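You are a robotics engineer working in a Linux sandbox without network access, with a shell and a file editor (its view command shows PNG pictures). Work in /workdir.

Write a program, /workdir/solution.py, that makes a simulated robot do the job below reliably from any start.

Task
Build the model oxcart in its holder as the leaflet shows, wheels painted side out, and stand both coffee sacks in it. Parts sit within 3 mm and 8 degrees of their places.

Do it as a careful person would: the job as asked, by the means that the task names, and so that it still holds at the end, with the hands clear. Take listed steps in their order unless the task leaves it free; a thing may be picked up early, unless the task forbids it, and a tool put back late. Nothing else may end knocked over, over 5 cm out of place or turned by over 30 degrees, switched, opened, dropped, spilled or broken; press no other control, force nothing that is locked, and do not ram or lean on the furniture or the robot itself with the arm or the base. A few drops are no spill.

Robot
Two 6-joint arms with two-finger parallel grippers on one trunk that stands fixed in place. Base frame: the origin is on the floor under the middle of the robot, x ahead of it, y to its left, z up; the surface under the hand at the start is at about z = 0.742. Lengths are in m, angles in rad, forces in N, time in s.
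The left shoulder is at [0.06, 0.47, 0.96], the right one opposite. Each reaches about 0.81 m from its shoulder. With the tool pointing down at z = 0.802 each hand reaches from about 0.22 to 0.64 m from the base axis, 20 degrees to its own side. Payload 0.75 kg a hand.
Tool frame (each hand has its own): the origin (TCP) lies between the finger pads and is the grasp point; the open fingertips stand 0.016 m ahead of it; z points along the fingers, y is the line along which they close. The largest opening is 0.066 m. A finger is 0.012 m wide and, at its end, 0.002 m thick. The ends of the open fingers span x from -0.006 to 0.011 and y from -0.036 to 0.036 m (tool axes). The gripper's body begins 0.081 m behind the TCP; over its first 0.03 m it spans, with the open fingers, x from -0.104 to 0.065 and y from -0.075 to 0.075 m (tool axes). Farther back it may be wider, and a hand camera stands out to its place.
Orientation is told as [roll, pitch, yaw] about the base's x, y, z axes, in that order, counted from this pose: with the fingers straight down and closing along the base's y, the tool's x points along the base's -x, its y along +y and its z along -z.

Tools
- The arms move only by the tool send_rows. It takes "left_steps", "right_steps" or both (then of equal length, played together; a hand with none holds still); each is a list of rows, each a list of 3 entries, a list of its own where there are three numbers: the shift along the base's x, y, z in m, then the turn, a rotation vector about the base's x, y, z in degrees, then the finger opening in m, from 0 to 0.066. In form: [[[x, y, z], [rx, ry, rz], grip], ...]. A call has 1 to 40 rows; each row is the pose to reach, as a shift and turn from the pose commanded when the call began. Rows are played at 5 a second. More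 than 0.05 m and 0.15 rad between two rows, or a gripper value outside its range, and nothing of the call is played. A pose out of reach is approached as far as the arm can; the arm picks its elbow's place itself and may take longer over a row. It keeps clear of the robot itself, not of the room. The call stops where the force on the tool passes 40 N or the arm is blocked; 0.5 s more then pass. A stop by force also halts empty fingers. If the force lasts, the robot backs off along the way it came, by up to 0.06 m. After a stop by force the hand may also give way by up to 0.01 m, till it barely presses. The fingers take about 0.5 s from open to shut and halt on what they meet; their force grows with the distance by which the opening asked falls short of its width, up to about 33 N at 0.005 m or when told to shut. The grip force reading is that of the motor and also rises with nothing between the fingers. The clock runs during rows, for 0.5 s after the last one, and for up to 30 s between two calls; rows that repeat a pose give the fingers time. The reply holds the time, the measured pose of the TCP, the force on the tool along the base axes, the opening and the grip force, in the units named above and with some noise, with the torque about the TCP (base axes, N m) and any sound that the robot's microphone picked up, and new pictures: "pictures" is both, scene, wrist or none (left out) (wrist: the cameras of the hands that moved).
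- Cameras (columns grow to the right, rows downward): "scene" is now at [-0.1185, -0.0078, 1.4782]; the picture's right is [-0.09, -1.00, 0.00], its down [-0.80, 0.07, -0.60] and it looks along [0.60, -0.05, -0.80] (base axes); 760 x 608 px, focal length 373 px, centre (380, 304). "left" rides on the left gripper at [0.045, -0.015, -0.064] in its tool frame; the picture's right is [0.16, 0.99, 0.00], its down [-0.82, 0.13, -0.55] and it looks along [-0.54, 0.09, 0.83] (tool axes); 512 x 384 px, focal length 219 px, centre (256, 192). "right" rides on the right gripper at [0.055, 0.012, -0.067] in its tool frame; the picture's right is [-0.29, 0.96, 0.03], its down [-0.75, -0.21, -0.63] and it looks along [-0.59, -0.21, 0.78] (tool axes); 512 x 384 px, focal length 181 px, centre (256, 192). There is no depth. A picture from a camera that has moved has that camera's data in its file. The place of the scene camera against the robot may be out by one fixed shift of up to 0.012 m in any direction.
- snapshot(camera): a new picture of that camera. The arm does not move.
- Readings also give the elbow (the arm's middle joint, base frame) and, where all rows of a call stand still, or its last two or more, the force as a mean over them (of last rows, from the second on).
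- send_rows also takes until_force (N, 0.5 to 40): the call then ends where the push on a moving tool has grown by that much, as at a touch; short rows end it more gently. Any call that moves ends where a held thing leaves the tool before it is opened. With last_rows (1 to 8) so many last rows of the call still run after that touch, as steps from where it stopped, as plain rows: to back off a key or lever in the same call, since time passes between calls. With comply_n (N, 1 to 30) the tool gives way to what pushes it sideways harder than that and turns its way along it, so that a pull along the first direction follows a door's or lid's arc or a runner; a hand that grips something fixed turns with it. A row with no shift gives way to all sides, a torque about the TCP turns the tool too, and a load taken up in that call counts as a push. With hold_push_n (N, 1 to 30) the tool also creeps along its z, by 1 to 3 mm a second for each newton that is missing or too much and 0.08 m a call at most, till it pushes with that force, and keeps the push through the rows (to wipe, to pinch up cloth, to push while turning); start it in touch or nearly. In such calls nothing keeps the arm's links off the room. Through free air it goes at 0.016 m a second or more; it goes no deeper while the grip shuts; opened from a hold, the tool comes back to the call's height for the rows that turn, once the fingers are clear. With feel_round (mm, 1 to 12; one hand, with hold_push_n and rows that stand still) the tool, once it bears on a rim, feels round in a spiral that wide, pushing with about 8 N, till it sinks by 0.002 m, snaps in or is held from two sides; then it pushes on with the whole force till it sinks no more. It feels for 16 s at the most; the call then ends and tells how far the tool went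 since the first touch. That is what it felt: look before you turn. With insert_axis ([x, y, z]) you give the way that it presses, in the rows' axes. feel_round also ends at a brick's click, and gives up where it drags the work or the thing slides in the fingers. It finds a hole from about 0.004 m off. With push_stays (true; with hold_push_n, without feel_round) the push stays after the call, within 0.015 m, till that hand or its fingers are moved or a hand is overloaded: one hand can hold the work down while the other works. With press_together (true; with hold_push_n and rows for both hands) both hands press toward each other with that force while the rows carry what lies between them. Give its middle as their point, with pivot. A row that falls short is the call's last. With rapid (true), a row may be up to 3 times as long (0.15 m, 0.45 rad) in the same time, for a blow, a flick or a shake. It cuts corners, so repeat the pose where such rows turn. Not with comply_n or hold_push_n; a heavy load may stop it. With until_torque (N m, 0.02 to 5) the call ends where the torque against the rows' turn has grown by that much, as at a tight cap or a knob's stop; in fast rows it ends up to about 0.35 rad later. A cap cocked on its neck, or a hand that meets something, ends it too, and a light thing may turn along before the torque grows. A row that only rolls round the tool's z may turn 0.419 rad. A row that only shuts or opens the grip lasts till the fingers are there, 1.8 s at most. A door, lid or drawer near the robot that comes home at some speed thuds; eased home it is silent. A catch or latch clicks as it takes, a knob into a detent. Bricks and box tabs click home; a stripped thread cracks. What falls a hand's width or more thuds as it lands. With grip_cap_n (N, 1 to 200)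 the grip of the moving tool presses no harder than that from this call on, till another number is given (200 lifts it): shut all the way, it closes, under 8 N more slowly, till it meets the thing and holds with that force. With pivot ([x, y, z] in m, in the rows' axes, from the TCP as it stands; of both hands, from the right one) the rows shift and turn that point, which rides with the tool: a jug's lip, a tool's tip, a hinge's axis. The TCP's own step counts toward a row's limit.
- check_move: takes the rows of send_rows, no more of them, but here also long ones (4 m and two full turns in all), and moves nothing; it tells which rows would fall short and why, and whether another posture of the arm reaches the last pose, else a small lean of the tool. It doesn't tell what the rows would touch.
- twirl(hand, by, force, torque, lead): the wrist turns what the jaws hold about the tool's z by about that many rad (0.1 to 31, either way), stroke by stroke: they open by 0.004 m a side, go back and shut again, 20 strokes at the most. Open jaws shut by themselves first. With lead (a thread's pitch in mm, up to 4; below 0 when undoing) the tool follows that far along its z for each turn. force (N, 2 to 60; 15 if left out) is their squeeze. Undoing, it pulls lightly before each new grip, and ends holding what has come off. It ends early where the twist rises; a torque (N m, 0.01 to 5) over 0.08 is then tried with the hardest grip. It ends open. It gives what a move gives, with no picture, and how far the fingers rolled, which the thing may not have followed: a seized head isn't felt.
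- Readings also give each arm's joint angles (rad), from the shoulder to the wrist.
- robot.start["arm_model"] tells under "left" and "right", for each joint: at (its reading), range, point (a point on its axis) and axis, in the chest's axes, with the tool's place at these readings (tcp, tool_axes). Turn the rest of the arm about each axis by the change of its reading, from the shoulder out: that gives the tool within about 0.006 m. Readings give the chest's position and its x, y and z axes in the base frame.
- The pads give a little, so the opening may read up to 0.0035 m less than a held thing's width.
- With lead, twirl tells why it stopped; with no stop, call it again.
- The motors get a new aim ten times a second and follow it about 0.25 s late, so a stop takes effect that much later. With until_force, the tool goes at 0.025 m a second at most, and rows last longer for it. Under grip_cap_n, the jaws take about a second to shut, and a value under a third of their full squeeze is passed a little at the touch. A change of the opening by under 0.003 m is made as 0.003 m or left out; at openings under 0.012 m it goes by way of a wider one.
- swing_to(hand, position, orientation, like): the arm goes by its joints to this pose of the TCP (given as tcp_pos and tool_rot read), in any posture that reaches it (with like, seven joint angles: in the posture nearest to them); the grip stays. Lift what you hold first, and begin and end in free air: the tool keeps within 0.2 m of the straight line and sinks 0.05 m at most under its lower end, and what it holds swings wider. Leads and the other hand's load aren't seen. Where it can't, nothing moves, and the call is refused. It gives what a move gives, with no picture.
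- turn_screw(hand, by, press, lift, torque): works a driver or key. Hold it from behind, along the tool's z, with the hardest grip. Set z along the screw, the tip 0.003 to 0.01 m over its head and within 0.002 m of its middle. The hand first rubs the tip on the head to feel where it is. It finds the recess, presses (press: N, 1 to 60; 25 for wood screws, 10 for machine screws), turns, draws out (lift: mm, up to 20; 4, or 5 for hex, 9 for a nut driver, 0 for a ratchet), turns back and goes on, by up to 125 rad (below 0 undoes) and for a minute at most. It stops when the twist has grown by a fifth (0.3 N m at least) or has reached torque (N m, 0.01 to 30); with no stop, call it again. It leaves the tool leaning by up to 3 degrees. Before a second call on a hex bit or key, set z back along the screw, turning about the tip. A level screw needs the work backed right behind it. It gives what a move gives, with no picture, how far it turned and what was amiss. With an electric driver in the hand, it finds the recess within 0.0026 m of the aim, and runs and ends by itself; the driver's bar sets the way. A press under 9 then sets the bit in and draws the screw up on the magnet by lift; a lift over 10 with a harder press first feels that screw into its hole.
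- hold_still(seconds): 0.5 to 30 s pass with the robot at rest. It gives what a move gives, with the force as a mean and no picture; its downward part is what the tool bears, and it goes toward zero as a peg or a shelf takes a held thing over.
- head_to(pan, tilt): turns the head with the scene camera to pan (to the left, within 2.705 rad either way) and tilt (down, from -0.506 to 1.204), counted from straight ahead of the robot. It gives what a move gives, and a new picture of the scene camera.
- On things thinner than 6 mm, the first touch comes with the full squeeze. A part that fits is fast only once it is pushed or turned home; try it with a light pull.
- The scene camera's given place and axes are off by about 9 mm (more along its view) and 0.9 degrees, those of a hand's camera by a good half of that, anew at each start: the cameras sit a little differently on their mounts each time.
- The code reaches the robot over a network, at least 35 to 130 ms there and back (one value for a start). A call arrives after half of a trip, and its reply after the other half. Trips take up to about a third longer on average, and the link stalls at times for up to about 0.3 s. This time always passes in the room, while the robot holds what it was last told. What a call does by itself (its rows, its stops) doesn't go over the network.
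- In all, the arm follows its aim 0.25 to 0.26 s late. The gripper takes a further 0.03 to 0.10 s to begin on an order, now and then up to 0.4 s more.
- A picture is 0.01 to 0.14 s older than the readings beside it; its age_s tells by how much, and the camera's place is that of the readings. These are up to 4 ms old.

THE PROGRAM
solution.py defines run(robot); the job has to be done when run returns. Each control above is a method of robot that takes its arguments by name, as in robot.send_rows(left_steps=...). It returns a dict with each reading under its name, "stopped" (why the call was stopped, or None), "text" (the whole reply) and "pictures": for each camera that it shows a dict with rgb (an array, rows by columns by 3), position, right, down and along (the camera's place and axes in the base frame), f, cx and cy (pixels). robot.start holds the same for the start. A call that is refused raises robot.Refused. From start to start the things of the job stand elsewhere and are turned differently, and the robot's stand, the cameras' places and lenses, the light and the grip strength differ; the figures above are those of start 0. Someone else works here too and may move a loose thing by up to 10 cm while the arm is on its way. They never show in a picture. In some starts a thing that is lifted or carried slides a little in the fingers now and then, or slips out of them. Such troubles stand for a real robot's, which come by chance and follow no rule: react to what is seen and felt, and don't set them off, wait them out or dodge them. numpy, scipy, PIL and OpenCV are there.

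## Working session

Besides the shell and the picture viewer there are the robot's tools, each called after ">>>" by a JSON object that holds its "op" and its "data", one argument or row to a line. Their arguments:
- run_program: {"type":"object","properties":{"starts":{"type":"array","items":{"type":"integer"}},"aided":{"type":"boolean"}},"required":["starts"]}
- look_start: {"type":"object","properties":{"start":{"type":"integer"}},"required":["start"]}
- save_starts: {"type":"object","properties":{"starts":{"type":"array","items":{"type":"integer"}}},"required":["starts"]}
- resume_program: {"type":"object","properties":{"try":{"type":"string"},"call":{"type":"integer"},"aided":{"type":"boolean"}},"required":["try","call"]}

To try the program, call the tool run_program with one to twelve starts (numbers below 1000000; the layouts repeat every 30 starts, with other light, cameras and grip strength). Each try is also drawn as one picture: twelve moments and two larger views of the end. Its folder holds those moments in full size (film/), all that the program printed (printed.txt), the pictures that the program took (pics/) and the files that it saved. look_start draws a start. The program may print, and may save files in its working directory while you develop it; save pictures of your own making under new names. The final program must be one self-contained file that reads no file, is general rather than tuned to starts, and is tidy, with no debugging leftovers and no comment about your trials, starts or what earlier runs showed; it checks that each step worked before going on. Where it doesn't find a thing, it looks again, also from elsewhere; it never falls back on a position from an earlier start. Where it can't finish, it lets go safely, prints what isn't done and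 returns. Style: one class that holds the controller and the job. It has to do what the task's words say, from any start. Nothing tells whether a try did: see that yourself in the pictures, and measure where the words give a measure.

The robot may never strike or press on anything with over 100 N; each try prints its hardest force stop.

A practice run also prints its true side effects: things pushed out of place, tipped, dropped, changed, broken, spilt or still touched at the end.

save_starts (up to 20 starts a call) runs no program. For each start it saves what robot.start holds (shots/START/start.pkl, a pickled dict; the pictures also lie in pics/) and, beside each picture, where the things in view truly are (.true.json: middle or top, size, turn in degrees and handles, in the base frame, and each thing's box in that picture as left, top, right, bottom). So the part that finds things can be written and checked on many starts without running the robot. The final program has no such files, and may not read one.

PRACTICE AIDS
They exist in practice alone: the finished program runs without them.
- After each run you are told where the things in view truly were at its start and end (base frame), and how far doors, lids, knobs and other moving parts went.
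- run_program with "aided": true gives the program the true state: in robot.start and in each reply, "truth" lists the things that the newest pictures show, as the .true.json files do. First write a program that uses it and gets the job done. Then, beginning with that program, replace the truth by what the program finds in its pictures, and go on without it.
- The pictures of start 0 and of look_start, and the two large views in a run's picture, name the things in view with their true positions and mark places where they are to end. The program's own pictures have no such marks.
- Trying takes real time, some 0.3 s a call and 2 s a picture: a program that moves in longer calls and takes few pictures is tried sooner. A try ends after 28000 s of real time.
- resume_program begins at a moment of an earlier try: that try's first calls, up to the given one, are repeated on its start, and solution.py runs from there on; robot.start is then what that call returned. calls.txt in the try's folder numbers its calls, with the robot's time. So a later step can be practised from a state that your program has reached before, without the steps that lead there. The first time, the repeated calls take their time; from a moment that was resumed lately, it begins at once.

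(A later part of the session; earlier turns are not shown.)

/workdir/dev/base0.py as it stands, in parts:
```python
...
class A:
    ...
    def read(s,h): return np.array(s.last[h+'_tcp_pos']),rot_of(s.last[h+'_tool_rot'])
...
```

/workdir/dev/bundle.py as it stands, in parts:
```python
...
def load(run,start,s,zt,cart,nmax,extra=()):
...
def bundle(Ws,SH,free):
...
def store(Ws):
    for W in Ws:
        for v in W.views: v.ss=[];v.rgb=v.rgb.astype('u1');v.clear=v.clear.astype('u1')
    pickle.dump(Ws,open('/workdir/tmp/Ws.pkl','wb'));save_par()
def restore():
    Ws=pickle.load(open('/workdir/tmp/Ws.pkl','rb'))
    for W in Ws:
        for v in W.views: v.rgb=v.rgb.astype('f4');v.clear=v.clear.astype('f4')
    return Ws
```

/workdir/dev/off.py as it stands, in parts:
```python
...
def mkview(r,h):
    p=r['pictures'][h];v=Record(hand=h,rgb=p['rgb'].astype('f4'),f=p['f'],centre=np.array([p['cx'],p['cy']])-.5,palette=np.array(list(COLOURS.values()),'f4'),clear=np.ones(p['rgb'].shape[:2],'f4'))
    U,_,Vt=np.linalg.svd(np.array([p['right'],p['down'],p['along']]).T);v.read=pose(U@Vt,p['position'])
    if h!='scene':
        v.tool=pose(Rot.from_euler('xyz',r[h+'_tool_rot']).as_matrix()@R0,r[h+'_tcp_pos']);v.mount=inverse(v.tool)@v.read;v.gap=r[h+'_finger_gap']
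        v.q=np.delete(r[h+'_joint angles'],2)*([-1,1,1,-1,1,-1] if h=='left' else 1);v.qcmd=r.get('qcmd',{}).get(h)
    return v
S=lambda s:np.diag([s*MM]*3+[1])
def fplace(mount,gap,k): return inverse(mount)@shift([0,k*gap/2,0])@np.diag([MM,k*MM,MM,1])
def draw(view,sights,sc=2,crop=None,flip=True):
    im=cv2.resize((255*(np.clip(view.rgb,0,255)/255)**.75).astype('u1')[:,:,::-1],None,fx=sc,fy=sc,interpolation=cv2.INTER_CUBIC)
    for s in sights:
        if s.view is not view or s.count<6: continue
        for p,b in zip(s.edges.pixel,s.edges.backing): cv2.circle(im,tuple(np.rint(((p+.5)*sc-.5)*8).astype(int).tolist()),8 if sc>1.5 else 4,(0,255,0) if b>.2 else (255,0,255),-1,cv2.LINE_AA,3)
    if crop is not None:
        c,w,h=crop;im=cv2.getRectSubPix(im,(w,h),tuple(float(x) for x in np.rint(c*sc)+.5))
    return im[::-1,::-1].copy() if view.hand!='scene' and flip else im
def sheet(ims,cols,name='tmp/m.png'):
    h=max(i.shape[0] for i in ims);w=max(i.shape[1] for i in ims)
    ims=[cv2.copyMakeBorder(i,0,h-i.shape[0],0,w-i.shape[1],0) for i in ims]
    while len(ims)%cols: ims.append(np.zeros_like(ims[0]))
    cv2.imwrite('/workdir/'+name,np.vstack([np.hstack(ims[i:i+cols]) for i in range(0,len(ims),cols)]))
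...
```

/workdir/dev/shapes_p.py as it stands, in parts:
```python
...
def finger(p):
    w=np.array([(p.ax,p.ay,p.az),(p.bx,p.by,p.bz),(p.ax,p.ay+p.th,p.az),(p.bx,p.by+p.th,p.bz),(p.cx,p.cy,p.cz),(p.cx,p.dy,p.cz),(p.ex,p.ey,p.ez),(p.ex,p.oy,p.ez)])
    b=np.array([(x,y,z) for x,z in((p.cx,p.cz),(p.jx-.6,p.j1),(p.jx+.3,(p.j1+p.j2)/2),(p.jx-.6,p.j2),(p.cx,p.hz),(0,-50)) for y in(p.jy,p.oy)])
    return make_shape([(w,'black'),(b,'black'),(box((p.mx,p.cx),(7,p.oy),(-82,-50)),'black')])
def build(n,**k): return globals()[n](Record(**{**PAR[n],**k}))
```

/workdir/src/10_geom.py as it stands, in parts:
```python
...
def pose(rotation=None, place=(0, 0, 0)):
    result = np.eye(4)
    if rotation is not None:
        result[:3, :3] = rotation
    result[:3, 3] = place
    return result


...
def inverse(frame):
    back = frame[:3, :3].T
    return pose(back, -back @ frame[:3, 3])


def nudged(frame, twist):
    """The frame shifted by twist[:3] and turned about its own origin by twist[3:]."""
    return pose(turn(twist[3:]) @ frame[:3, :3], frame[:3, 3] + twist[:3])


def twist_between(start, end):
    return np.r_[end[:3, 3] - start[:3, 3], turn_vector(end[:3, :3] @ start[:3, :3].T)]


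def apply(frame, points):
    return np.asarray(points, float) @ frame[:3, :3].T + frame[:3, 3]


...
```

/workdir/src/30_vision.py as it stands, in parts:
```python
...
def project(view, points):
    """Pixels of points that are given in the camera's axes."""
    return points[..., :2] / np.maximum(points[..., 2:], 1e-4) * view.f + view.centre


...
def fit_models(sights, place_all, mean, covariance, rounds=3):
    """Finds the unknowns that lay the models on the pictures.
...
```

```bash
cd /workdir && cat dev/base0.py && cat dev/off.py && cat dev/bundle.py && cat tmp/b1.py && cat tmp/pk.py tmp/crop.py
```

```text
import numpy as np, pickle, os, time
from scipy.spatial.transform import Rotation as Rot
np.set_printoptions(precision=4,suppress=True,linewidth=200)
R0=np.diag([-1.,1,-1])
SG={'left':-1,'right':1}
LO=np.array([-3.05,-1.81,.25,-3.05,-1.83,-3.05]);HI=np.array([3.05,1.22,3.1,3.05,2.19,3.05])
def Rz(a): c,s=np.cos(a),np.sin(a);return np.array([[c,-s,0],[s,c,0],[0,0,1]])
def Ry(a): c,s=np.cos(a),np.sin(a);return np.array([[c,0,s],[0,1,0],[-s,0,c]])
def Rx(a): c,s=np.cos(a),np.sin(a);return np.array([[1,0,0],[0,c,-s],[0,s,c]])
def rot_of(rpy): return Rot.from_euler('xyz',rpy).as_matrix()@R0
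def rv(R): return Rot.from_matrix(R).as_rotvec()
def sh(h): return np.array([.06,-SG[h]*.47,.96])
def fk(h,q):
    R=Rz(q[0])@Ry(q[1]);e=sh(h)+R@[.05955,0,.3];R=R@Ry(q[2]);w=e+R[:,2]*.3
    R=R@Rz(q[3])@Ry(q[4])@Rz(q[5]);return w+R[:,2]*.19974,R
def ik(h,p,R,near=None):
    w=np.array(p)-R[:,2]*.19974-sh(h);a=np.hypot(.05955,.3);off=np.arctan2(.05955,.3);d=np.linalg.norm(w)
    c=(d*d-a*a-.09)/(2*a*.3)
    if c>1: return None
    e=np.arccos(c);q0=np.arctan2(w[1],w[0])
    q1=np.arctan2(np.hypot(w[0],w[1]),w[2])-np.arctan2(.3*np.sin(e),a+.3*np.cos(e))-off;q2=e+off
    M=(Rz(q0)@Ry(q1+q2)).T@R
    q=np.array([q0,q1,q2,np.arctan2(M[1,2],M[0,2]),np.arccos(np.clip(M[2,2],-1,1)),np.arctan2(M[2,1],-M[2,0])])
    if abs(q[3])>np.pi/2:
        wr=lambda x:(x+np.pi)%(2*np.pi)-np.pi
        q=np.r_[q[:3],wr(q[3]+np.pi),-q[4],wr(q[5]+np.pi)]
    return q if (q>LO).all() and (q<HI).all() else None
def tool(az,tilt,roll=0): return Rz(np.radians(az))@Ry(np.pi-np.radians(tilt))@Rz(np.radians(roll))
class A:
    def __init__(s,robot):
        s.r=robot; s.last=robot.start; s.n=0; s.log=[]
        s.q={h:ik(h,*s.read(h)) for h in SG}
        s.g={'left':.066,'right':.066}
        s.cam={}
        for h in SG:
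            p=robot.start['pictures'][h]; t,R=s.read(h)
            s.cam[h]=(R.T@(p['position']-t),R.T@np.array([p['right'],p['down'],p['along']]).T)
        s.keep()
    def read(s,h): return np.array(s.last[h+'_tcp_pos']),rot_of(s.last[h+'_tool_rot'])
    def keep(s):
        s.log.append(({k:v for k,v in s.last.items() if k not in('pictures',)},dict(s.q)))
        if s.last.get('pictures'):
            pickle.dump(dict(s.last,qcmd=dict(s.q)),open(f'r{s.n:03d}.pkl','wb')); s.n+=1
    def path(s,h,qs,g=None,**k):
        g=s.g[h] if g is None else g;s.g[h]=g
        while len(qs):
            part,qs=qs[:40],qs[40:]
            p0,Ra=fk(h,s.q[h]);rows=[]
            for q in part:
                p,R=fk(h,q);rows.append([(p-p0).tolist(),np.degrees(rv(R@Ra.T)).tolist(),g])
            s.last=s.r.send_rows(**{h+'_steps':rows},**(k if not len(qs) else {}));s.q[h]=part[-1];s.keep()
            if s.last['stopped']: print('STOP',s.last['text'])
    def goq(s,h,q,hold=1,**k):
        q0=s.q[h];n=1
        while True:
            qs=[q0+(q-q0)*i/n for i in range(n+1)];P=[fk(h,x) for x in qs]
            if all(np.linalg.norm(a[0]-b[0])<.035 and np.linalg.norm(rv(a[1]@b[1].T))<.13 for a,b in zip(P,P[1:])) and np.abs(q-q0).max()/n<.15: break
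            n+=1
        s.path(h,qs[1:]+[q]*hold,**k)
    def go(s,h,p,R,**k):
        q=ik(h,p,R)
        if q is None: print('no ik',h,p);return False
        s.goq(h,q,**k);return True
    def line(s,h,p,step=.02,**k):
        p0,R=fk(h,s.q[h]);n=int(np.linalg.norm(p-p0)/step)+1
        qs=[ik(h,p0+(p-p0)*i/n,R) for i in range(1,n+1)]
        s.path(h,qs+qs[-1:],**k)
    def grip(s,h,g,**k): s.path(h,[s.q[h]]*3,g=g,**k)
    def snap(s,c): s.last={**s.last,**s.r.snapshot(camera=c)};s.keep()
    def err(s,h):
        p,R=s.read(h);return ik(h,p,R)-s.q[h],p-fk(h,s.q[h])[0]
    def done(s): pickle.dump(s.log,open('log.pkl','wb'))
    def swing(s,h,p,R):
        q=ik(h,p,R);like=np.insert(q*[SG[h],1,1,SG[h],1,SG[h]],2,0)
        s.last=s.r.swing_to(hand=h,position=list(map(float,p)),orientation=Rot.from_matrix(R@R0).as_euler('xyz').tolist(),like=like.tolist());s.q[h]=q;s.keep()
    def settle(s,h,p,R,n=4):
        qt=ik(h,p,R)
        for i in range(n):
            e=qt-ik(h,*s.read(h))
            if np.linalg.norm(s.read(h)[0]-p)<.001: break
            s.path(h,[s.q[h]+e]*2)
    def rel(s,h,d,**k): s.line(h,fk(h,s.q[h])[0]+d,**k)
    def lookpose(s,h,tgt,dist,R):
        c,M=s.cam[h];return np.array(tgt)-R@(c+M[:,2]*dist)+R@M[:,1]*dist*.3
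import os;os.environ['OPENBLAS_NUM_THREADS']='1'
import sys,pickle,glob,time,json
for f in('src/10_geom.py','src/20_solids.py','src/30_vision.py','dev/shapes_p.py'): exec(compile(open('/workdir/'+f).read(),f,'exec'))
if os.path.exists('/workdir/dev/par.json'):
    for k,v in json.load(open('/workdir/dev/par.json')).items(): PAR[k].update({a:b for a,b in v.items() if a in PAR[k]})
np.set_printoptions(precision=3,suppress=True,linewidth=200)
from scipy.spatial.transform import Rotation as Rot
R0=np.diag([-1.,1,-1])
def mkview(r,h):
    p=r['pictures'][h];v=Record(hand=h,rgb=p['rgb'].astype('f4'),f=p['f'],centre=np.array([p['cx'],p['cy']])-.5,palette=np.array(list(COLOURS.values()),'f4'),clear=np.ones(p['rgb'].shape[:2],'f4'))
    U,_,Vt=np.linalg.svd(np.array([p['right'],p['down'],p['along']]).T);v.read=pose(U@Vt,p['position'])
    if h!='scene':
        v.tool=pose(Rot.from_euler('xyz',r[h+'_tool_rot']).as_matrix()@R0,r[h+'_tcp_pos']);v.mount=inverse(v.tool)@v.read;v.gap=r[h+'_finger_gap']
        v.q=np.delete(r[h+'_joint angles'],2)*([-1,1,1,-1,1,-1] if h=='left' else 1);v.qcmd=r.get('qcmd',{}).get(h)
    return v
S=lambda s:np.diag([s*MM]*3+[1])
def fplace(mount,gap,k): return inverse(mount)@shift([0,k*gap/2,0])@np.diag([MM,k*MM,MM,1])
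def draw(view,sights,sc=2,crop=None,flip=True):
    im=cv2.resize((255*(np.clip(view.rgb,0,255)/255)**.75).astype('u1')[:,:,::-1],None,fx=sc,fy=sc,interpolation=cv2.INTER_CUBIC)
    for s in sights:
        if s.view is not view or s.count<6: continue
        for p,b in zip(s.edges.pixel,s.edges.backing): cv2.circle(im,tuple(np.rint(((p+.5)*sc-.5)*8).astype(int).tolist()),8 if sc>1.5 else 4,(0,255,0) if b>.2 else (255,0,255),-1,cv2.LINE_AA,3)
    if crop is not None:
        c,w,h=crop;im=cv2.getRectSubPix(im,(w,h),tuple(float(x) for x in np.rint(c*sc)+.5))
    return im[::-1,::-1].copy() if view.hand!='scene' and flip else im
def sheet(ims,cols,name='tmp/m.png'):
    h=max(i.shape[0] for i in ims);w=max(i.shape[1] for i in ims)
    ims=[cv2.copyMakeBorder(i,0,h-i.shape[0],0,w-i.shape[1],0) for i in ims]
    while len(ims)%cols: ims.append(np.zeros_like(ims[0]))
    cv2.imwrite('/workdir/'+name,np.vstack([np.hstack(ims[i:i+cols]) for i in range(0,len(ims),cols)]))
def shape_slopes(name,keys):
    """3D displacement of every sample per mm of each parameter"""
    from scipy.spatial import cKDTree
    a=build(name);out=[]
    key=lambda s:np.c_[s.at,s.outward*6,np.abs(s.along)*6,s.kind*3,s.paint*3]
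    for k in keys:
        b=build(name,**{k:PAR[name][k]+.02});i=cKDTree(key(b)).query(key(a))[1];d=b.at[i]-a.at
        d-=b.along[i]*(d*b.along[i]).sum(1)[:,None];d/=.02;d[norm(d,axis=1)>3]=0;out.append(d)
    return np.stack(out,2)
def save_par(): json.dump({k:{a:round(float(b),2) for a,b in v.items()} for k,v in PAR.items()},open('/workdir/dev/par.json','w'))
exec(open('/workdir/dev/off.py').read())
NM={'painted wheel':'wheel','axle collar':'collar','grooved post':'post','linchpin':'pin','side board':'side','end board':'end','ox yoke':'yoke','little coffee sack':'sack'}
def finger_mask(v,sh,mount):
    m=np.zeros(v.rgb.shape[:2],'u1')
    for k in(1,-1):
        for pts,_ in sh.solids:
            c=apply(fplace(mount,v.gap,k),pts);c[:,2]=np.maximum(c[:,2],.004)
            cv2.fillConvexPoly(m,cv2.convexHull(np.rint(project(v,c)).astype('i4')),1)
    v.clear=1-cv2.dilate(m,np.ones((5,5),'u1')).astype('f4')
def load(run,start,s,zt,cart,nmax,extra=()):
    W=Record(s=s,views=[],bodies=[],zt=zt)
    for i in range(nmax):
        r=pickle.load(open(f'{run}/r{i:03d}.pkl','rb'))
        for h in r['pictures']:
            if h!='scene' : v=mkview(r,h);v.n=i;W.views.append(v)
    sh=build('finger')
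    for h in('left','right'):
        vs=[v for v in W.views if v.hand==h]
        ss=[Record(view=v,shape=sh,k=k,screens=lambda x:[],masked=False,weight=1) for v in vs[:4] for k in(1,-1)]
        x,C=fit_models(ss,lambda x:np.array([fplace(nudged(vs[0].mount,x),s.view.gap,s.k) for s in ss]),np.zeros(6),np.diag([.007]*3+[.008]*3)**2,5);print(h,x*1000,ss[0].score)
        m=nudged(vs[0].mount,x)
        for v in vs: v.mount=m;v.cam=v.cam0=v.tool@m;finger_mask(v,sh,m);v.ok=False
    W.bodies.append(Record(kind='cart',T=pose(rz(cart[2]),[*cart[:2],zt+.081*s]),sig=np.array([10,10,.3,2,2,30])*MM))
    for t in json.load(open(f'shots/{start}/pics/000_scene.true.json'))['things']+list(extra):
        k=NM[t['name']];R=rz(t['yaw']*DEG);p=np.r_[t['centre'][:2],zt+{'post':.024,'side':.008,'end':.008,'pin':.006}.get(k,0)*s];sig=np.array([.3,.3,.1,2,2,6])*MM
        if k=='pin': R=R@ry(np.pi/2);p+=R[:,2]*.003;sig=np.array([2,2,.3,50,50,100])*MM
        if k=='wheel': sig[5]=.1
        if k in('post','side','end'): sig[3:5]=.015;sig[:2]=.0006
        W.bodies.append(Record(kind=k,T=pose(R,p),sig=sig,truth=t))
    for b in W.bodies: b.T0=b.T.copy()
    return W
def sights_of(W,v,SH,kinds,cam):
    out=[]
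    for b in W.bodies:
        if b.kind not in kinds: continue
        c=apply(inverse(v.cam),b.T[:3,3])
        if norm(c)>(.6 if b.kind in('cart','wheel') else .3) or (b.kind!='cart' and (c[2]<.03 or np.abs(c[:2]/c[2]).max()>1.6)): continue
        out.append(Record(view=v,body=b,shape=SH[b.kind],masked=True,weight=1,screens=lambda x,b=b:[(SH[o.kind],inverse(cam(x))@o.T@S(W.s),1) for o in W.bodies if o is not b and o.kind not in('block','rack')]))
    return out
def track(W,SH,kinds,wide):
    for v in W.views:
        w=wide and not v.ok;base=v.cam
        cam=lambda x:base@pose(turn(x[3:]),x[:3]-np.cross(x[3:],[0,0,.09]))
        v.ss=sights_of(W,v,SH,kinds,cam)
        if not v.ss: v.ok=False;continue
        x,C=fit_models(v.ss,lambda x:np.array([inverse(cam(x))@s.body.T@S(W.s) for s in v.ss]),np.zeros(6),np.diag([.006]*3+[.03]*3 if w else [.002]*3+[.008]*3)**2,4)
        v.ss=[s for s in v.ss if s.count>=6]
        for s in v.ss:
            c=look_up(v.clear,s.edges.pixel[None])[0]>.5;s.n=c.sum();s.q=np.minimum(s.edges.backing/.4,1)[c].mean() if s.n else 0
        v.q_=sum(s.q*s.n for s in v.ss)/(1+sum(s.n for s in v.ss));v.ok=v.q_>.3
        if v.ok: v.cam=cam(x)
def bundle(Ws,SH,free):
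    keys=[(n,k) for n in free for k in free[n]];D={n:shape_slopes(n,free[n]) for n in free};nk=len(keys)
    N=nk+sum(1+6*len(W.bodies) for W in Ws);H=np.zeros((N,N));g=np.zeros(N);H[range(nk),range(nk)]=1;o=nk
    for W in Ws:
        W.o=o;H[o,o]+=1/.002**2;g[o]+=(W.s0-W.s)/.002**2
        for i,b in enumerate(W.bodies):
            b.o=j=o+1+6*i;H[j:j+6,j:j+6]+=np.diag(b.sig**-2.);g[j:j+6]+=twist_between(b.T,b.T0)/b.sig**2
        o+=1+6*len(W.bodies)
        for v in W.views:
            if not v.ok: continue
            A=[];B=[];R=[]
            for s in v.ss:
                if s.q<.2: continue
                e=s.edges;b=s.body;f=lambda x:(inverse(nudged(v.cam,x[:6]))@nudged(b.T,x[6:12])@S(W.s+x[12]))[:3].ravel();M=f(np.zeros(13))
                J=e.lever@np.stack([(f(1e-6*u)-M)/1e-6 for u in np.eye(13)],1)
                w=support(e.place,e.rating,0*e.weight,BL);w/=w.sum(1,keepdims=True)+.15;r=(w*e.place).sum(1)/(w.sum(1)+1e-9);w=np.sqrt(w.sum(1)*e.weight)/.4
                F=np.zeros((len(r),N));F[:,b.o:b.o+6]=J[:,6:12];F[:,W.o]=J[:,12]
                if b.kind in free: j=keys.index((b.kind,free[b.kind][0]));F[:,j:j+len(free[b.kind])]=np.einsum('ni,nik->nk',e.lever[:,3::4]@M.reshape(3,4)[:,:3],D[b.kind][e.index])
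                A.append(J[:,:6]*w[:,None]);B.append(F*w[:,None]);R.append(r*w)
            if not A: continue
            A=np.vstack(A);B=np.vstack(B);R=np.concatenate(R);v.info=A.T@A;Q=np.linalg.qr(A)[0];B-=Q@(Q.T@B);H+=B.T@B;g+=B.T@R
    d=np.linalg.solve(H,g)
    for (n,k),x in zip(keys,d): PAR[n][k]+=x
    for W in Ws:
        W.s+=d[W.o]
        for b in W.bodies: b.T=nudged(b.T,d[b.o:b.o+6])
BL=1.5
def pp(*ns):
    for n in ns: print(n,' '.join(f'{k}={v:.1f}' for k,v in PAR[n].items()))
def store(Ws):
    for W in Ws:
        for v in W.views: v.ss=[];v.rgb=v.rgb.astype('u1');v.clear=v.clear.astype('u1')
    pickle.dump(Ws,open('/workdir/tmp/Ws.pkl','wb'));save_par()
def restore():
    Ws=pickle.load(open('/workdir/tmp/Ws.pkl','rb'))
    for W in Ws:
        for v in W.views: v.rgb=v.rgb.astype('f4');v.clear=v.clear.astype('f4')
    return Ws
exec(open('dev/bundle.py').read())
sk=lambda x,y:dict(name='little coffee sack',centre=[x,y],yaw=0)
Ws=[load('runs/009_start12',12,.971,.7478,(.512,.11,.02),71,[sk(.399,-.365),sk(.44,-.293)]),load('runs/009_start0',0,1.037,.7423,(.52,-.035,-.08),66,[sk(.328,-.315)])]
for W in Ws: W.s0=W.s
for it in range(5):
    SH={k:build(k) for k in PAR};t=time.time()
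    for W in Ws: track(W,SH,['cart'],True);print(sum(v.ok for v in W.views),W.bodies[0].T[:3,3],time.time()-t)
    bundle(Ws,SH,{'cart':[k for k in PAR['cart'] if k not in('L','H')]})
pp('cart')
for W in Ws: print([(v.n,round(float(v.q_),2)) for v in W.views])
sheet([draw(v,v.ss,1.2) for W in Ws for v in W.views if v.n in(5,12,45)],3)
store(Ws)
import sys,cv2,numpy as np,pickle
# pk.py dir cols scale ids(with optional :x0,y0,x1,y1 in rotated picture)
D,cols,sc=sys.argv[1],int(sys.argv[2]),float(sys.argv[3]);ims=[]
for a in sys.argv[4:]:
    i,*c=a.split(':');r=pickle.load(open(f'{D}/r{int(i):03d}.pkl','rb'))
    for h,p in r['pictures'].items():
        im=p['rgb'][::-1,::-1,::-1] if h!='scene' else p['rgb'][:,:,::-1]
        if c: x0,y0,x1,y1=map(int,c[0].split(','));im=im[y0:y1,x0:x1]
        im=cv2.resize((255*(im/255)**.75).astype('u1'),None,fx=sc,fy=sc,interpolation=cv2.INTER_CUBIC if sc>1 else cv2.INTER_AREA)
        cv2.putText(im,i+h[0],(4,14),0,.5,(255,255,255),1);ims.append(im)
h=max(i.shape[0] for i in ims);w=max(i.shape[1] for i in ims)
ims=[cv2.copyMakeBorder(i,0,h-i.shape[0],0,w-i.shape[1],0) for i in ims]
while len(ims)%cols: ims.append(np.zeros_like(ims[0]))
cv2.imwrite('tmp/m.png',np.vstack([np.hstack(ims[i:i+cols]) for i in range(0,len(ims),cols)]))
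import sys,cv2,numpy as np
# crop.py out cols scale x0 y0 x1 y1 files (rotated 180)
out,cols,sc=sys.argv[1],int(sys.argv[2]),float(sys.argv[3]);x0,y0,x1,y1=map(int,sys.argv[4:8])
ims=[]
for f in sys.argv[8:]:
    im=cv2.imread(f)
    if 'scene' not in f: im=im[::-1,::-1]
    im=(255*(im[y0:y1,x0:x1]/255)**.7).astype('u1')
    im=cv2.resize(im,None,fx=sc,fy=sc,interpolation=cv2.INTER_CUBIC)
    cv2.putText(im,f.split('/')[-1][:-4],(4,14),0,.5,(255,255,255),1);ims.append(im)
while len(ims)%cols: ims.append(np.zeros_like(ims[0]))
cv2.imwrite(out,np.vstack([np.hstack(ims[i:i+cols]) for i in range(0,len(ims),cols)]))
```

View /workdir/start0/pics/000_scene.png

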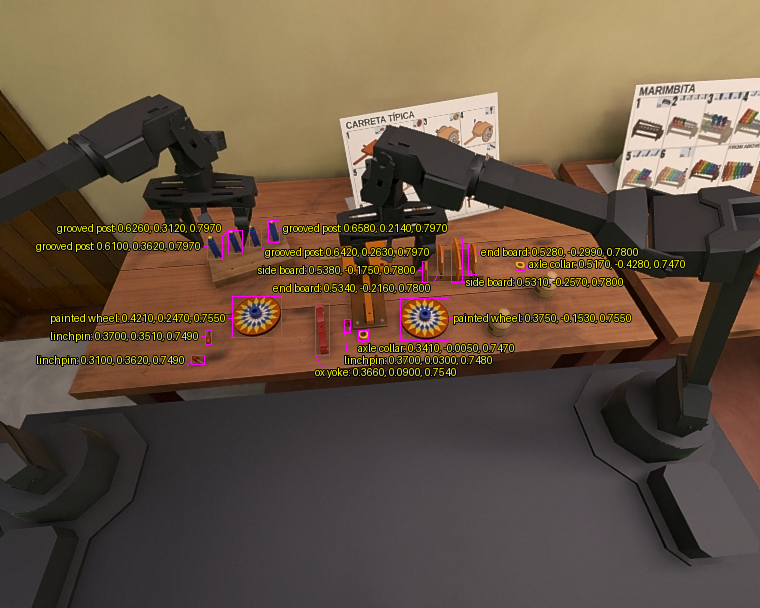

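```bash
cd /workdir && python tmp/pk.py runs/009_start12 3 1.0 5 12 45 25 30 33 36 38 64 && cat shots/0/pics/000_scene.true.json | head -c 2500; ls runs/009_start0 | head -20
```

```text
{"time_s": 0.0, "things": [{"name": "painted wheel", "centre": [0.421, 0.247, 0.755], "size": [0.114, 0.114, 0.025], "yaw": -83.0, "tilt": 0, "foot_top_z": [0.742, 0.767], "box": [232, 296, 281, 337]}, {"name": "axle collar", "centre": [0.341, -0.005, 0.747], "size": [0.023, 0.022, 0.009], "yaw": 93.0, "tilt": 0, "foot_top_z": [0.742, 0.752], "box": [358, 330, 368, 340]}, {"name": "painted wheel", "centre": [0.375, -0.153, 0.755], "size": [0.114, 0.114, 0.025], "yaw": 58.0, "tilt": 0, "foot_top_z": [0.742, 0.767], "box": [400, 298, 449, 340]}, {"name": "axle collar", "centre": [0.517, -0.428, 0.747], "size": [0.023, 0.022, 0.009], "yaw": -105.0, "tilt": 0, "foot_top_z": [0.742, 0.752], "box": [515, 261, 525, 270]}, {"name": "grooved post", "centre": [0.61, 0.362, 0.797], "size": [0.017, 0.017, 0.08], "yaw": 108.0, "tilt": 0, "foot_top_z": [0.757, 0.837], "box": [207, 235, 222, 259]}, {"name": "grooved post", "centre": [0.626, 0.312, 0.797], "size": [0.017, 0.017, 0.08], "yaw": 110.0, "tilt": 0, "foot_top_z": [0.757, 0.837], "box": [228, 230, 242, 253]}, {"name": "grooved post", "centre": [0.642, 0.263, 0.797], "size": [0.017, 0.017, 0.08], "yaw": -164.0, "tilt": 0, "foot_top_z": [0.757, 0.837], "box": [249, 225, 261, 247]}, {"name": "grooved post", "centre": [0.658, 0.214, 0.797], "size": [0.017, 0.017, 0.08], "yaw": 14.0, "tilt": 0, "foot_top_z": [0.757, 0.837], "box": [268, 220, 279, 242]}, {"name": "linchpin", "centre": [0.37, 0.351, 0.749], "size": [0.012, 0.012, 0.035], "yaw": -84.0, "tilt": 90, "foot_top_z": [0.742, 0.755], "box": [205, 330, 211, 344]}, {"name": "linchpin", "centre":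 [0.31, 0.362, 0.749], "size": [0.012, 0.012, 0.035], "yaw": 145.0, "tilt": 90, "foot_top_z": [0.742, 0.755], "box": [191, 355, 204, 364]}, {"name": "linchpin", "centre": [0.37, 0.03, 0.748], "size": [0.012, 0.012, 0.035], "yaw": -76.0, "tilt": 90, "foot_top_z": [0.741, 0.756], "box": [344, 319, 350, 332]}, {"name": "side board", "centre": [0.538, -0.175, 0.78], "size": [0.115, 0.005, 0.059], "yaw": 175.0, "tilt": 0, "foot_top_z": [0.751, 0.81], "box": [422, 261, 427, 282]}, {"name": "side board", "centre": [0.531, -0.257, 0.78], "size": [0.115, 0.005, 0.059], "yaw": 175.0, "tilt": 0, "foot_top_z": [0.751, 0.81], "box": [451, 237, 462, 282]}, {"name": "end board", "centre": [0.534, -0.216, 0.78], "size": [0.069, 0.005, 0.059], "yaw": 175.0, "tilt": 0, "foot_top_z": [0.751, 0.81], "box": [437, 243, 443, 275]}, {"name": "end board", "centre": [0.528, -0.299, 0.78], "size": calls.txt
film
film.png
log.pkl
log.txt
pics
printed.txt
r000.pkl
r001.pkl
r002.pkl
r003.pkl
r004.pkl
r005.pkl
r006.pkl
r007.pkl
r008.pkl
r009.pkl
r010.pkl
r011.pkl
r012.pkl
```

View /workdir/tmp/m.png

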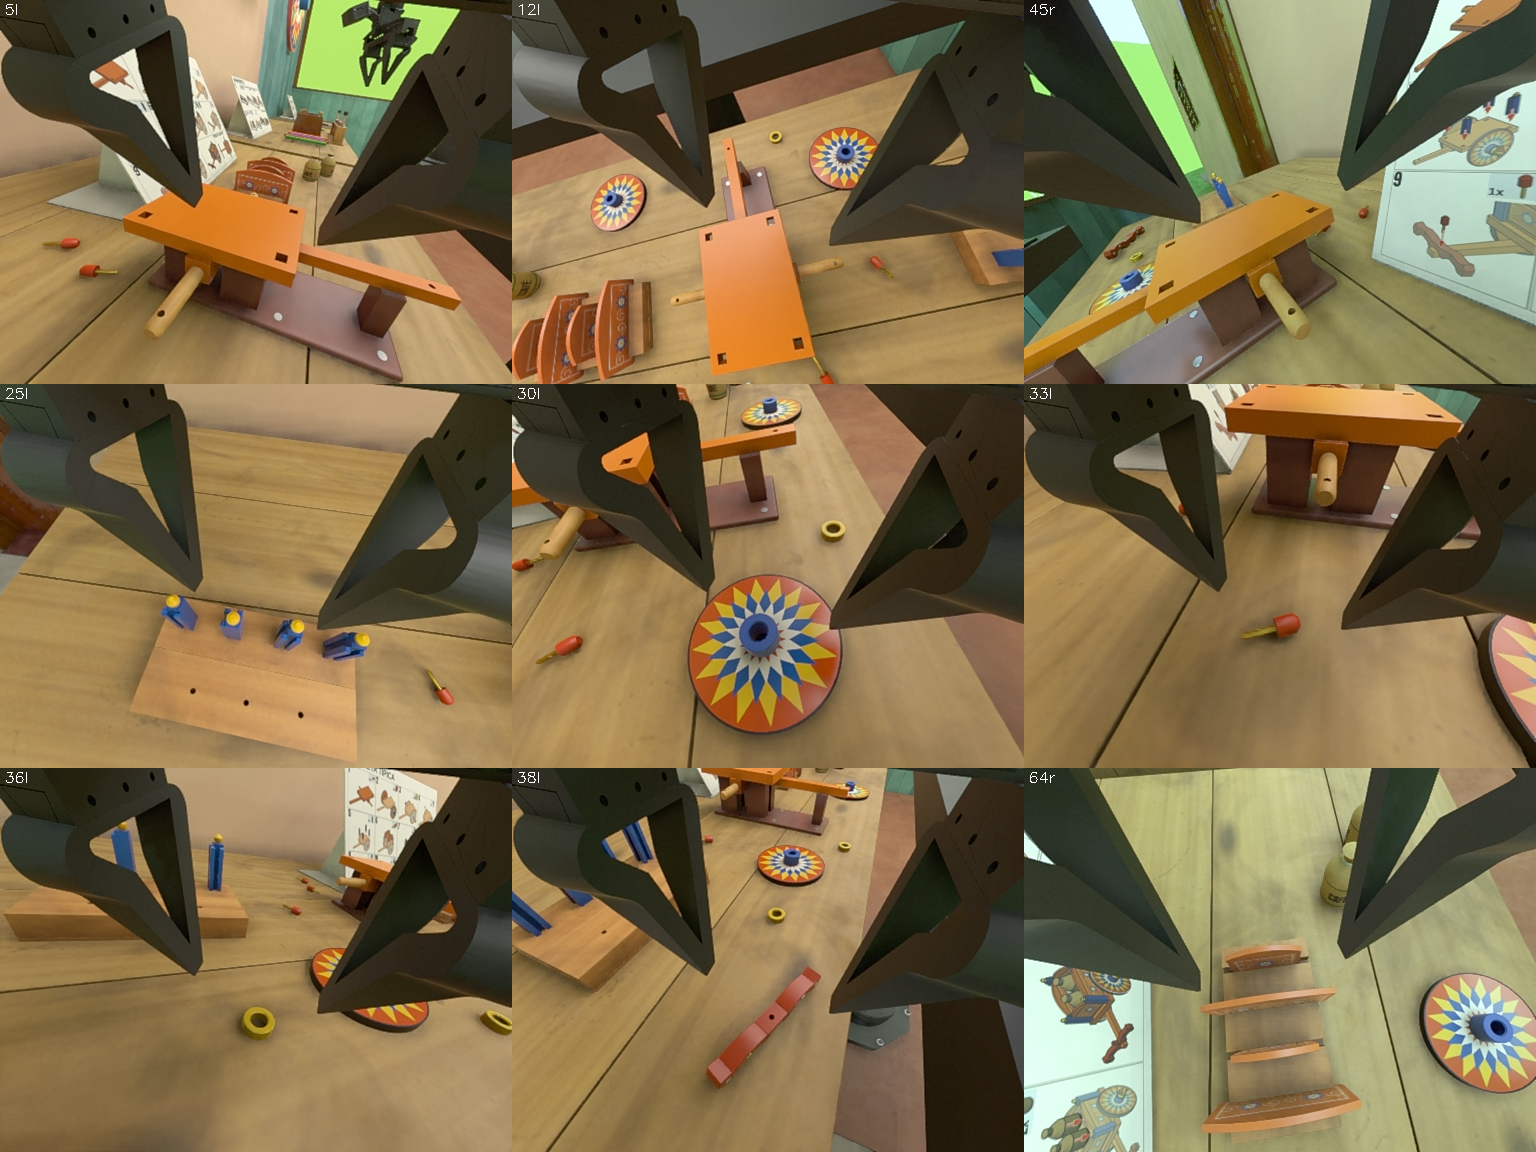

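```bash
cd /workdir && python - <<'E'
import json,re
p=json.load(open('dev/par.json'))
for k in('az','bz','cz','ez','j1','j2','hz','mz'): p['finger'][k]+=3.6
json.dump(p,open('dev/par.json','w'))
s=open('dev/shapes_p.py').read().replace("(0,-50))","(0,-46.4))").replace("(-82,-50)","(-80,-46.4)");open('dev/shapes_p.py','w').write(s)
s=open('dev/bundle.py').read()
s=s.replace("""        x,C=fit_models(ss,lambda x:np.array([fplace(nudged(vs[0].mount,x),s.view.gap,s.k) for s in ss]),np.zeros(6),np.diag([.007]*3+[.008]*3)**2,5);print(h,x*1000,ss[0].score)
""","""        res=[]
        for d in(-.02,-.01,0,.01,.02):
            x=np.r_[vs[0].mount[:3,2]*d,0,0,0]
            x,C=fit_models(ss,lambda x:np.array([fplace(nudged(vs[0].mount,x),s.view.gap,s.k) for s in ss]),x,np.diag([.006]*3+[.008]*3)**2,5);res.append((np.mean([s.score for s in ss]),x))
        print(h,[round(r[0],2) for r in res]);x=max(res,key=lambda r:r[0])[1];print(x*1000)
""").replace("v.ok=v.q_>.3","v.ok=v.q_>OK").replace("BL=1.5","BL=1.5;OK=.65")
s=s.replace("w=wide and not v.ok;base=v.cam","w=wide and not v.ok;base=v.cam\n        if w: base=v.cam=guess(W,v)")
s+='''
def guess(W,v):
    o=[u for u in W.views if u.ok and u.hand==v.hand and u.q_>.75 and sum(s.n for s in u.ss)>150]
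    if not o: return v.cam0
    u=min(o,key=lambda u:norm(u.q-v.q));return u.cam@inverse(u.cam0)@v.cam0 if norm(u.q-v.q)<.3 else v.cam0@inverse(u.cam0)@u.cam
'''
open('dev/bundle.py','w').write(s)
E
cat > tmp/b0.py <<'E'
exec(open('dev/bundle.py').read())
r=pickle.load(open('runs/009_start0/r001.pkl','rb'));print(r['pictures'].keys())
v=mkview(r,'scene');sh=build('cart');s=Record(view=v,shape=sh,masked=False,weight=1,screens=lambda x:[])
x,C=fit_models([s],lambda x:np.array([inverse(v.read)@pose(rz(x[2]),[x[0],x[1],.7423+.084])@S(1.037)]),np.array([.52,-.035,-.08]),np.diag([.02,.02,.08])**2,4);print(x,s.score)
sheet([draw(v,[s],2,(s.edges.pixel.mean(0),900,500))],1)
E
python tmp/b0.py
```

```text
dict_keys(['scene'])
[ 0.544 -0.024  0.013] 0.7757558316924893
```

View /workdir/tmp/m.png

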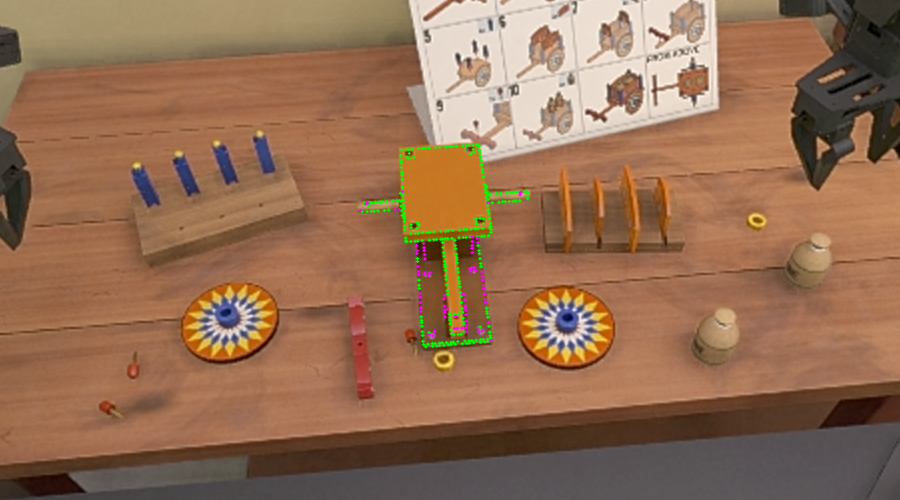

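```bash
cd /workdir && sed -i 's/(.52,-.035,-.08)/(.544,-.024,.013)/' tmp/b1.py && python tmp/b1.py
```

```text
left [np.float64(0.66), np.float64(0.65), np.float64(0.6), np.float64(0.71), np.float64(0.21)]
[ -0.625  -2.387  -2.929  -7.476  -3.964 -13.797]
right [np.float64(0.86), np.float64(0.83), np.float64(0.83), np.float64(0.83), np.float64(0.62)]
[-2.477  1.72  -2.362  3.938 -3.164  5.682]
left [np.float64(0.58), np.float64(0.94), np.float64(0.94), np.float64(0.94), np.float64(0.93)]
[-2.121 -2.68  -0.786 -0.942 -3.43   4.686]
right [np.float64(0.27), np.float64(0.36), np.float64(0.53), np.float64(0.79), np.float64(0.79)]
[-11.366  -1.582  10.347   2.263  -8.633   2.8  ]
57 [0.512 0.11  0.826] 5.630036115646362
58 [ 0.544 -0.024  0.826] 11.368017196655273
57 [0.512 0.11  0.826] 4.313163995742798
58 [ 0.544 -0.024  0.826] 8.279838562011719
57 [0.512 0.11  0.826] 4.052783012390137
58 [ 0.544 -0.024  0.826] 8.248250722885132
57 [0.512 0.11  0.826] 4.072576999664307
58 [ 0.544 -0.024  0.826] 8.400522947311401
57 [0.512 0.11  0.826] 4.174234867095947
58 [ 0.544 -0.024  0.826] 7.61177396774292
cart L=70.0 W=48.6 T=13.2 sx=58.4 sy=37.1 so=4.3 pe=-194.9 pw=6.8 pt=-13.7 pb=-25.1 ph=-177.5 pr=2.3 ah=92.1 ar=5.4 at=101.4 ch=3.3 cr=4.2 ac=-24.6 hr=2.0 bx=10.5 by=52.2 bb=-33.5 px=62.7 pm=-170.0 py=38.4 pz=-76.2 s1=-67.7 s2=-156.2 s3=27.2 sr=3.6 ux=48.4 ui=11.2 uy=29.1 vx=-141.8 vm=-160.7 vy=11.4 H=81.0
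[(0, 0.84), (0, 0.85), (2, 0.92), (3, 0.91), (4, 0.93), (5, 0.9), (6, 0.93), (7, 0.91), (8, 0.89), (9, 0.91), (10, 0.93), (11, 0.9), (12, 0.89), (13, 0.89), (14, 0.93), (15, 0.89), (16, 0.9), (17, 0.85), (18, 0.92), (19, 0.9), (20, 0.9), (21, 0.89), (22, 0.93), (23, 0.9), (24, 0.72), (25, 0.0), (26, 0.0), (27, 0.0), (28, 0.47), (29, 0.79), (30, 0.79), (31, 0.0), (32, 0.78), (33, 0.84), (34, 0.73), (35, 0.59), (36, 0.8), (37, 0.0), (38, 0.85), (39, 0.76), (40, 0.93), (41, 0.91), (42, 0.89), (43, 0.92), (44, 0.88), (45, 0.88), (46, 0.91), (47, 0.92), (48, 0.91), (49, 0.88), (50, 0.86), (51, 0.87), (52, 0.93), (53, 0.89), (54, 0.89), (55, 0.89), (56, 0.89), (57, 0.91), (58, 0.92), (59, 0.9), (60, 0.9), (61, 0.87), (62, 0.0), (63, 0.0), (64, 0.0), (65, 0.91), (66, 0.0), (67, 0.89), (68, 0.0), (69, 0.0), (70, 0.0)]
[(0, 0.9), (0, 0.88), (2, 0.84), (3, 0.92), (4, 0.88), (5, 0.74), (6, 0.81), (7, 0.84), (8, 0.87), (9, 0.9), (10, 0.83), (11, 0.84), (12, 0.86), (13, 0.94), (14, 0.86), (15, 0.85), (16, 0.92), (17, 0.91), (18, 0.78), (19, 0.84), (20, 0.86), (21, 0.91), (22, 0.94), (23, 0.91), (24, 0.0), (25, 0.0), (26, 0.0), (27, 0.75), (28, 0.71), (29, 0.58), (30, 0.55), (31, 0.0), (32, 0.0), (33, 0.67), (34, 0.0), (35, 0.91), (36, 0.93), (37, 0.95), (38, 0.96), (39, 0.93), (40, 0.9), (41, 0.92), (42, 0.89), (43, 0.9), (44, 0.91), (45, 0.89), (46, 0.98), (47, 0.94), (48, 0.91), (49, 0.91), (50, 0.95), (51, 0.93), (52, 0.93), (53, 0.97), (54, 0.93), (55, 0.93), (56, 0.91), (57, 0.9), (58, 0.87), (59, 0.88), (60, 0.73), (61, 0.76), (62, 0.91), (63, 0.87), (64, 0.81), (65, 0.78)]
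```

View /workdir/tmp/m.png

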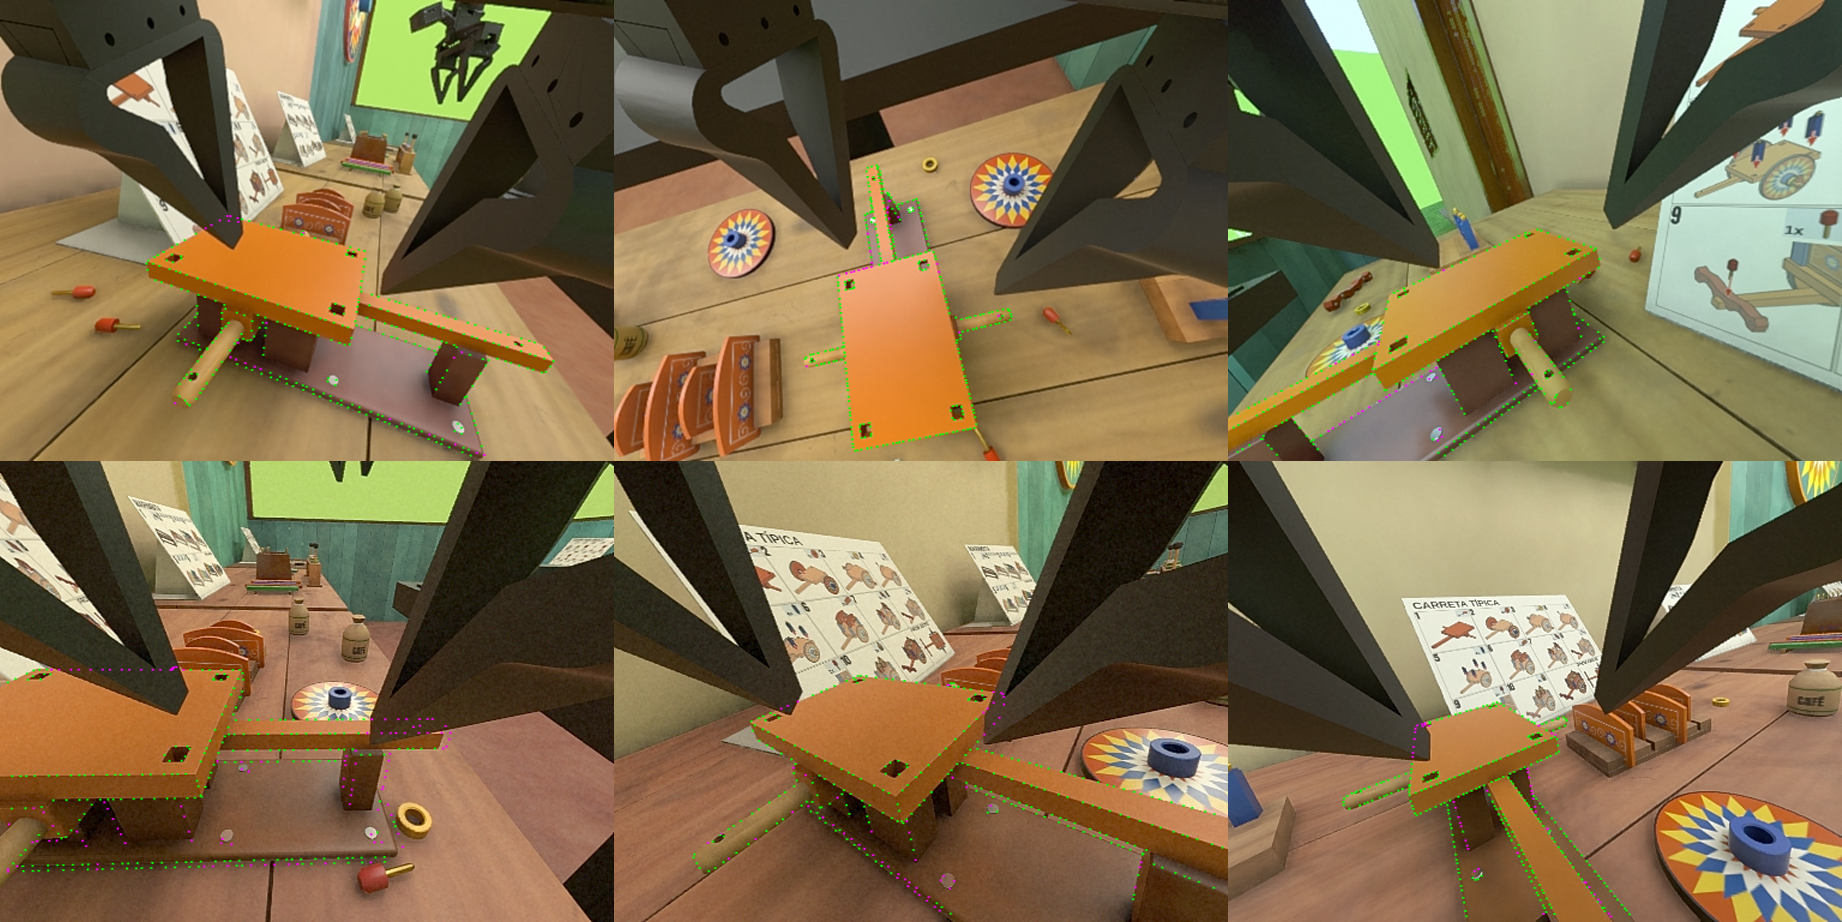

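```bash
cd /workdir && cat >> dev/bundle.py <<'E'
def refit_body(W,b,SH,sig,yaws=(0,),maxd=.35,nv=8):
    vs=[]
    for v in W.views:
        c=apply(inverse(v.cam),b.T[:3,3]);p=project(v,c)
        if v.ok and c[2]>.04 and norm(c)<maxd and 10<p[0]<502 and 10<p[1]<374 and v.clear[int(p[1]),int(p[0])]>.5: vs.append((norm(c),v))
    vs=[v for _,v in sorted(vs,key=lambda a:a[0])[:nv]]
    if not vs: return []
    res=[]
    for y in yaws:
        T=b.T@pose(rz(y))
        ss=[Record(view=v,shape=SH[b.kind],masked=True,weight=1,screens=lambda x,v=v:[(SH[o.kind],inverse(v.cam)@o.T@S(W.s),1) for o in W.bodies if o is not b]) for v in vs]
        x,C=fit_models(ss,lambda x:np.array([inverse(s.view.cam)@nudged(T,x)@S(W.s) for s in ss]),np.zeros(6),np.diag(sig)**2,4)
        res.append((np.mean([s.score for s in ss]),y,nudged(T,x),ss))
    r=max(res,key=lambda r:r[0]);print(b.kind,len(vs),[round(float(a[0]),2) for a in res],twist_between(b.T,r[2])*1000)
    b.T0=b.T0@pose(rz(r[1]));b.T=r[2];return r[3]
def closeups(ss,size=300):
    out=[]
    for s in ss:
        if s.count<6: continue
        p=s.edges.pixel;c=(p.max(0)+p.min(0))/2;out.append(draw(s.view,[s],min(6,size/(np.ptp(p,axis=0).max()+14)),(c,size,size)))
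    return out
E
cat > tmp/b2.py <<'E'
exec(open('dev/bundle.py').read())
Ws=restore();SH={k:build(k) for k in PAR};ims=[]
for W in Ws:
    for b in W.bodies:
        if b.kind=='wheel': ims+=closeups(refit_body(W,b,SH,[.004]*3+[.003,.003,.03],np.arange(4)*np.pi/32)[:3],420)
sheet(ims,4)
store(Ws)
E
python tmp/b2.py
```

```text
Traceback (most recent call last):
  File "/workdir/tmp/b2.py", line 5, in <module>
    if b.kind=='wheel': ims+=closeups(refit_body(W,b,SH,[.004]*3+[.003,.003,.03],np.arange(4)*np.pi/32)[:3],420)
                                      ~~~~~~~~~~^^^^^^^^^^^^^^^^^^^^^^^^^^^^^^^^^^^^^^^^^^^^^^^^^^^^^^^
  File "<string>", line 111, in refit_body
  File "src/30_vision.py", line 148, in fit_models
    data = [np.concatenate([getattr(s.edges, name) for s in shown]) for name in ("slopes", "place", "rating", "weight")]
            ~~~~~~~~~~~~~~^^^^^^^^^^^^^^^^^^^^^^^^^^^^^^^^^^^^^^^^^
ValueError: all the input array dimensions except for the concatenation axis must match exactly, but along dimension 1, the array at index 0 has size 9 and the array at index 3 has size 6
```

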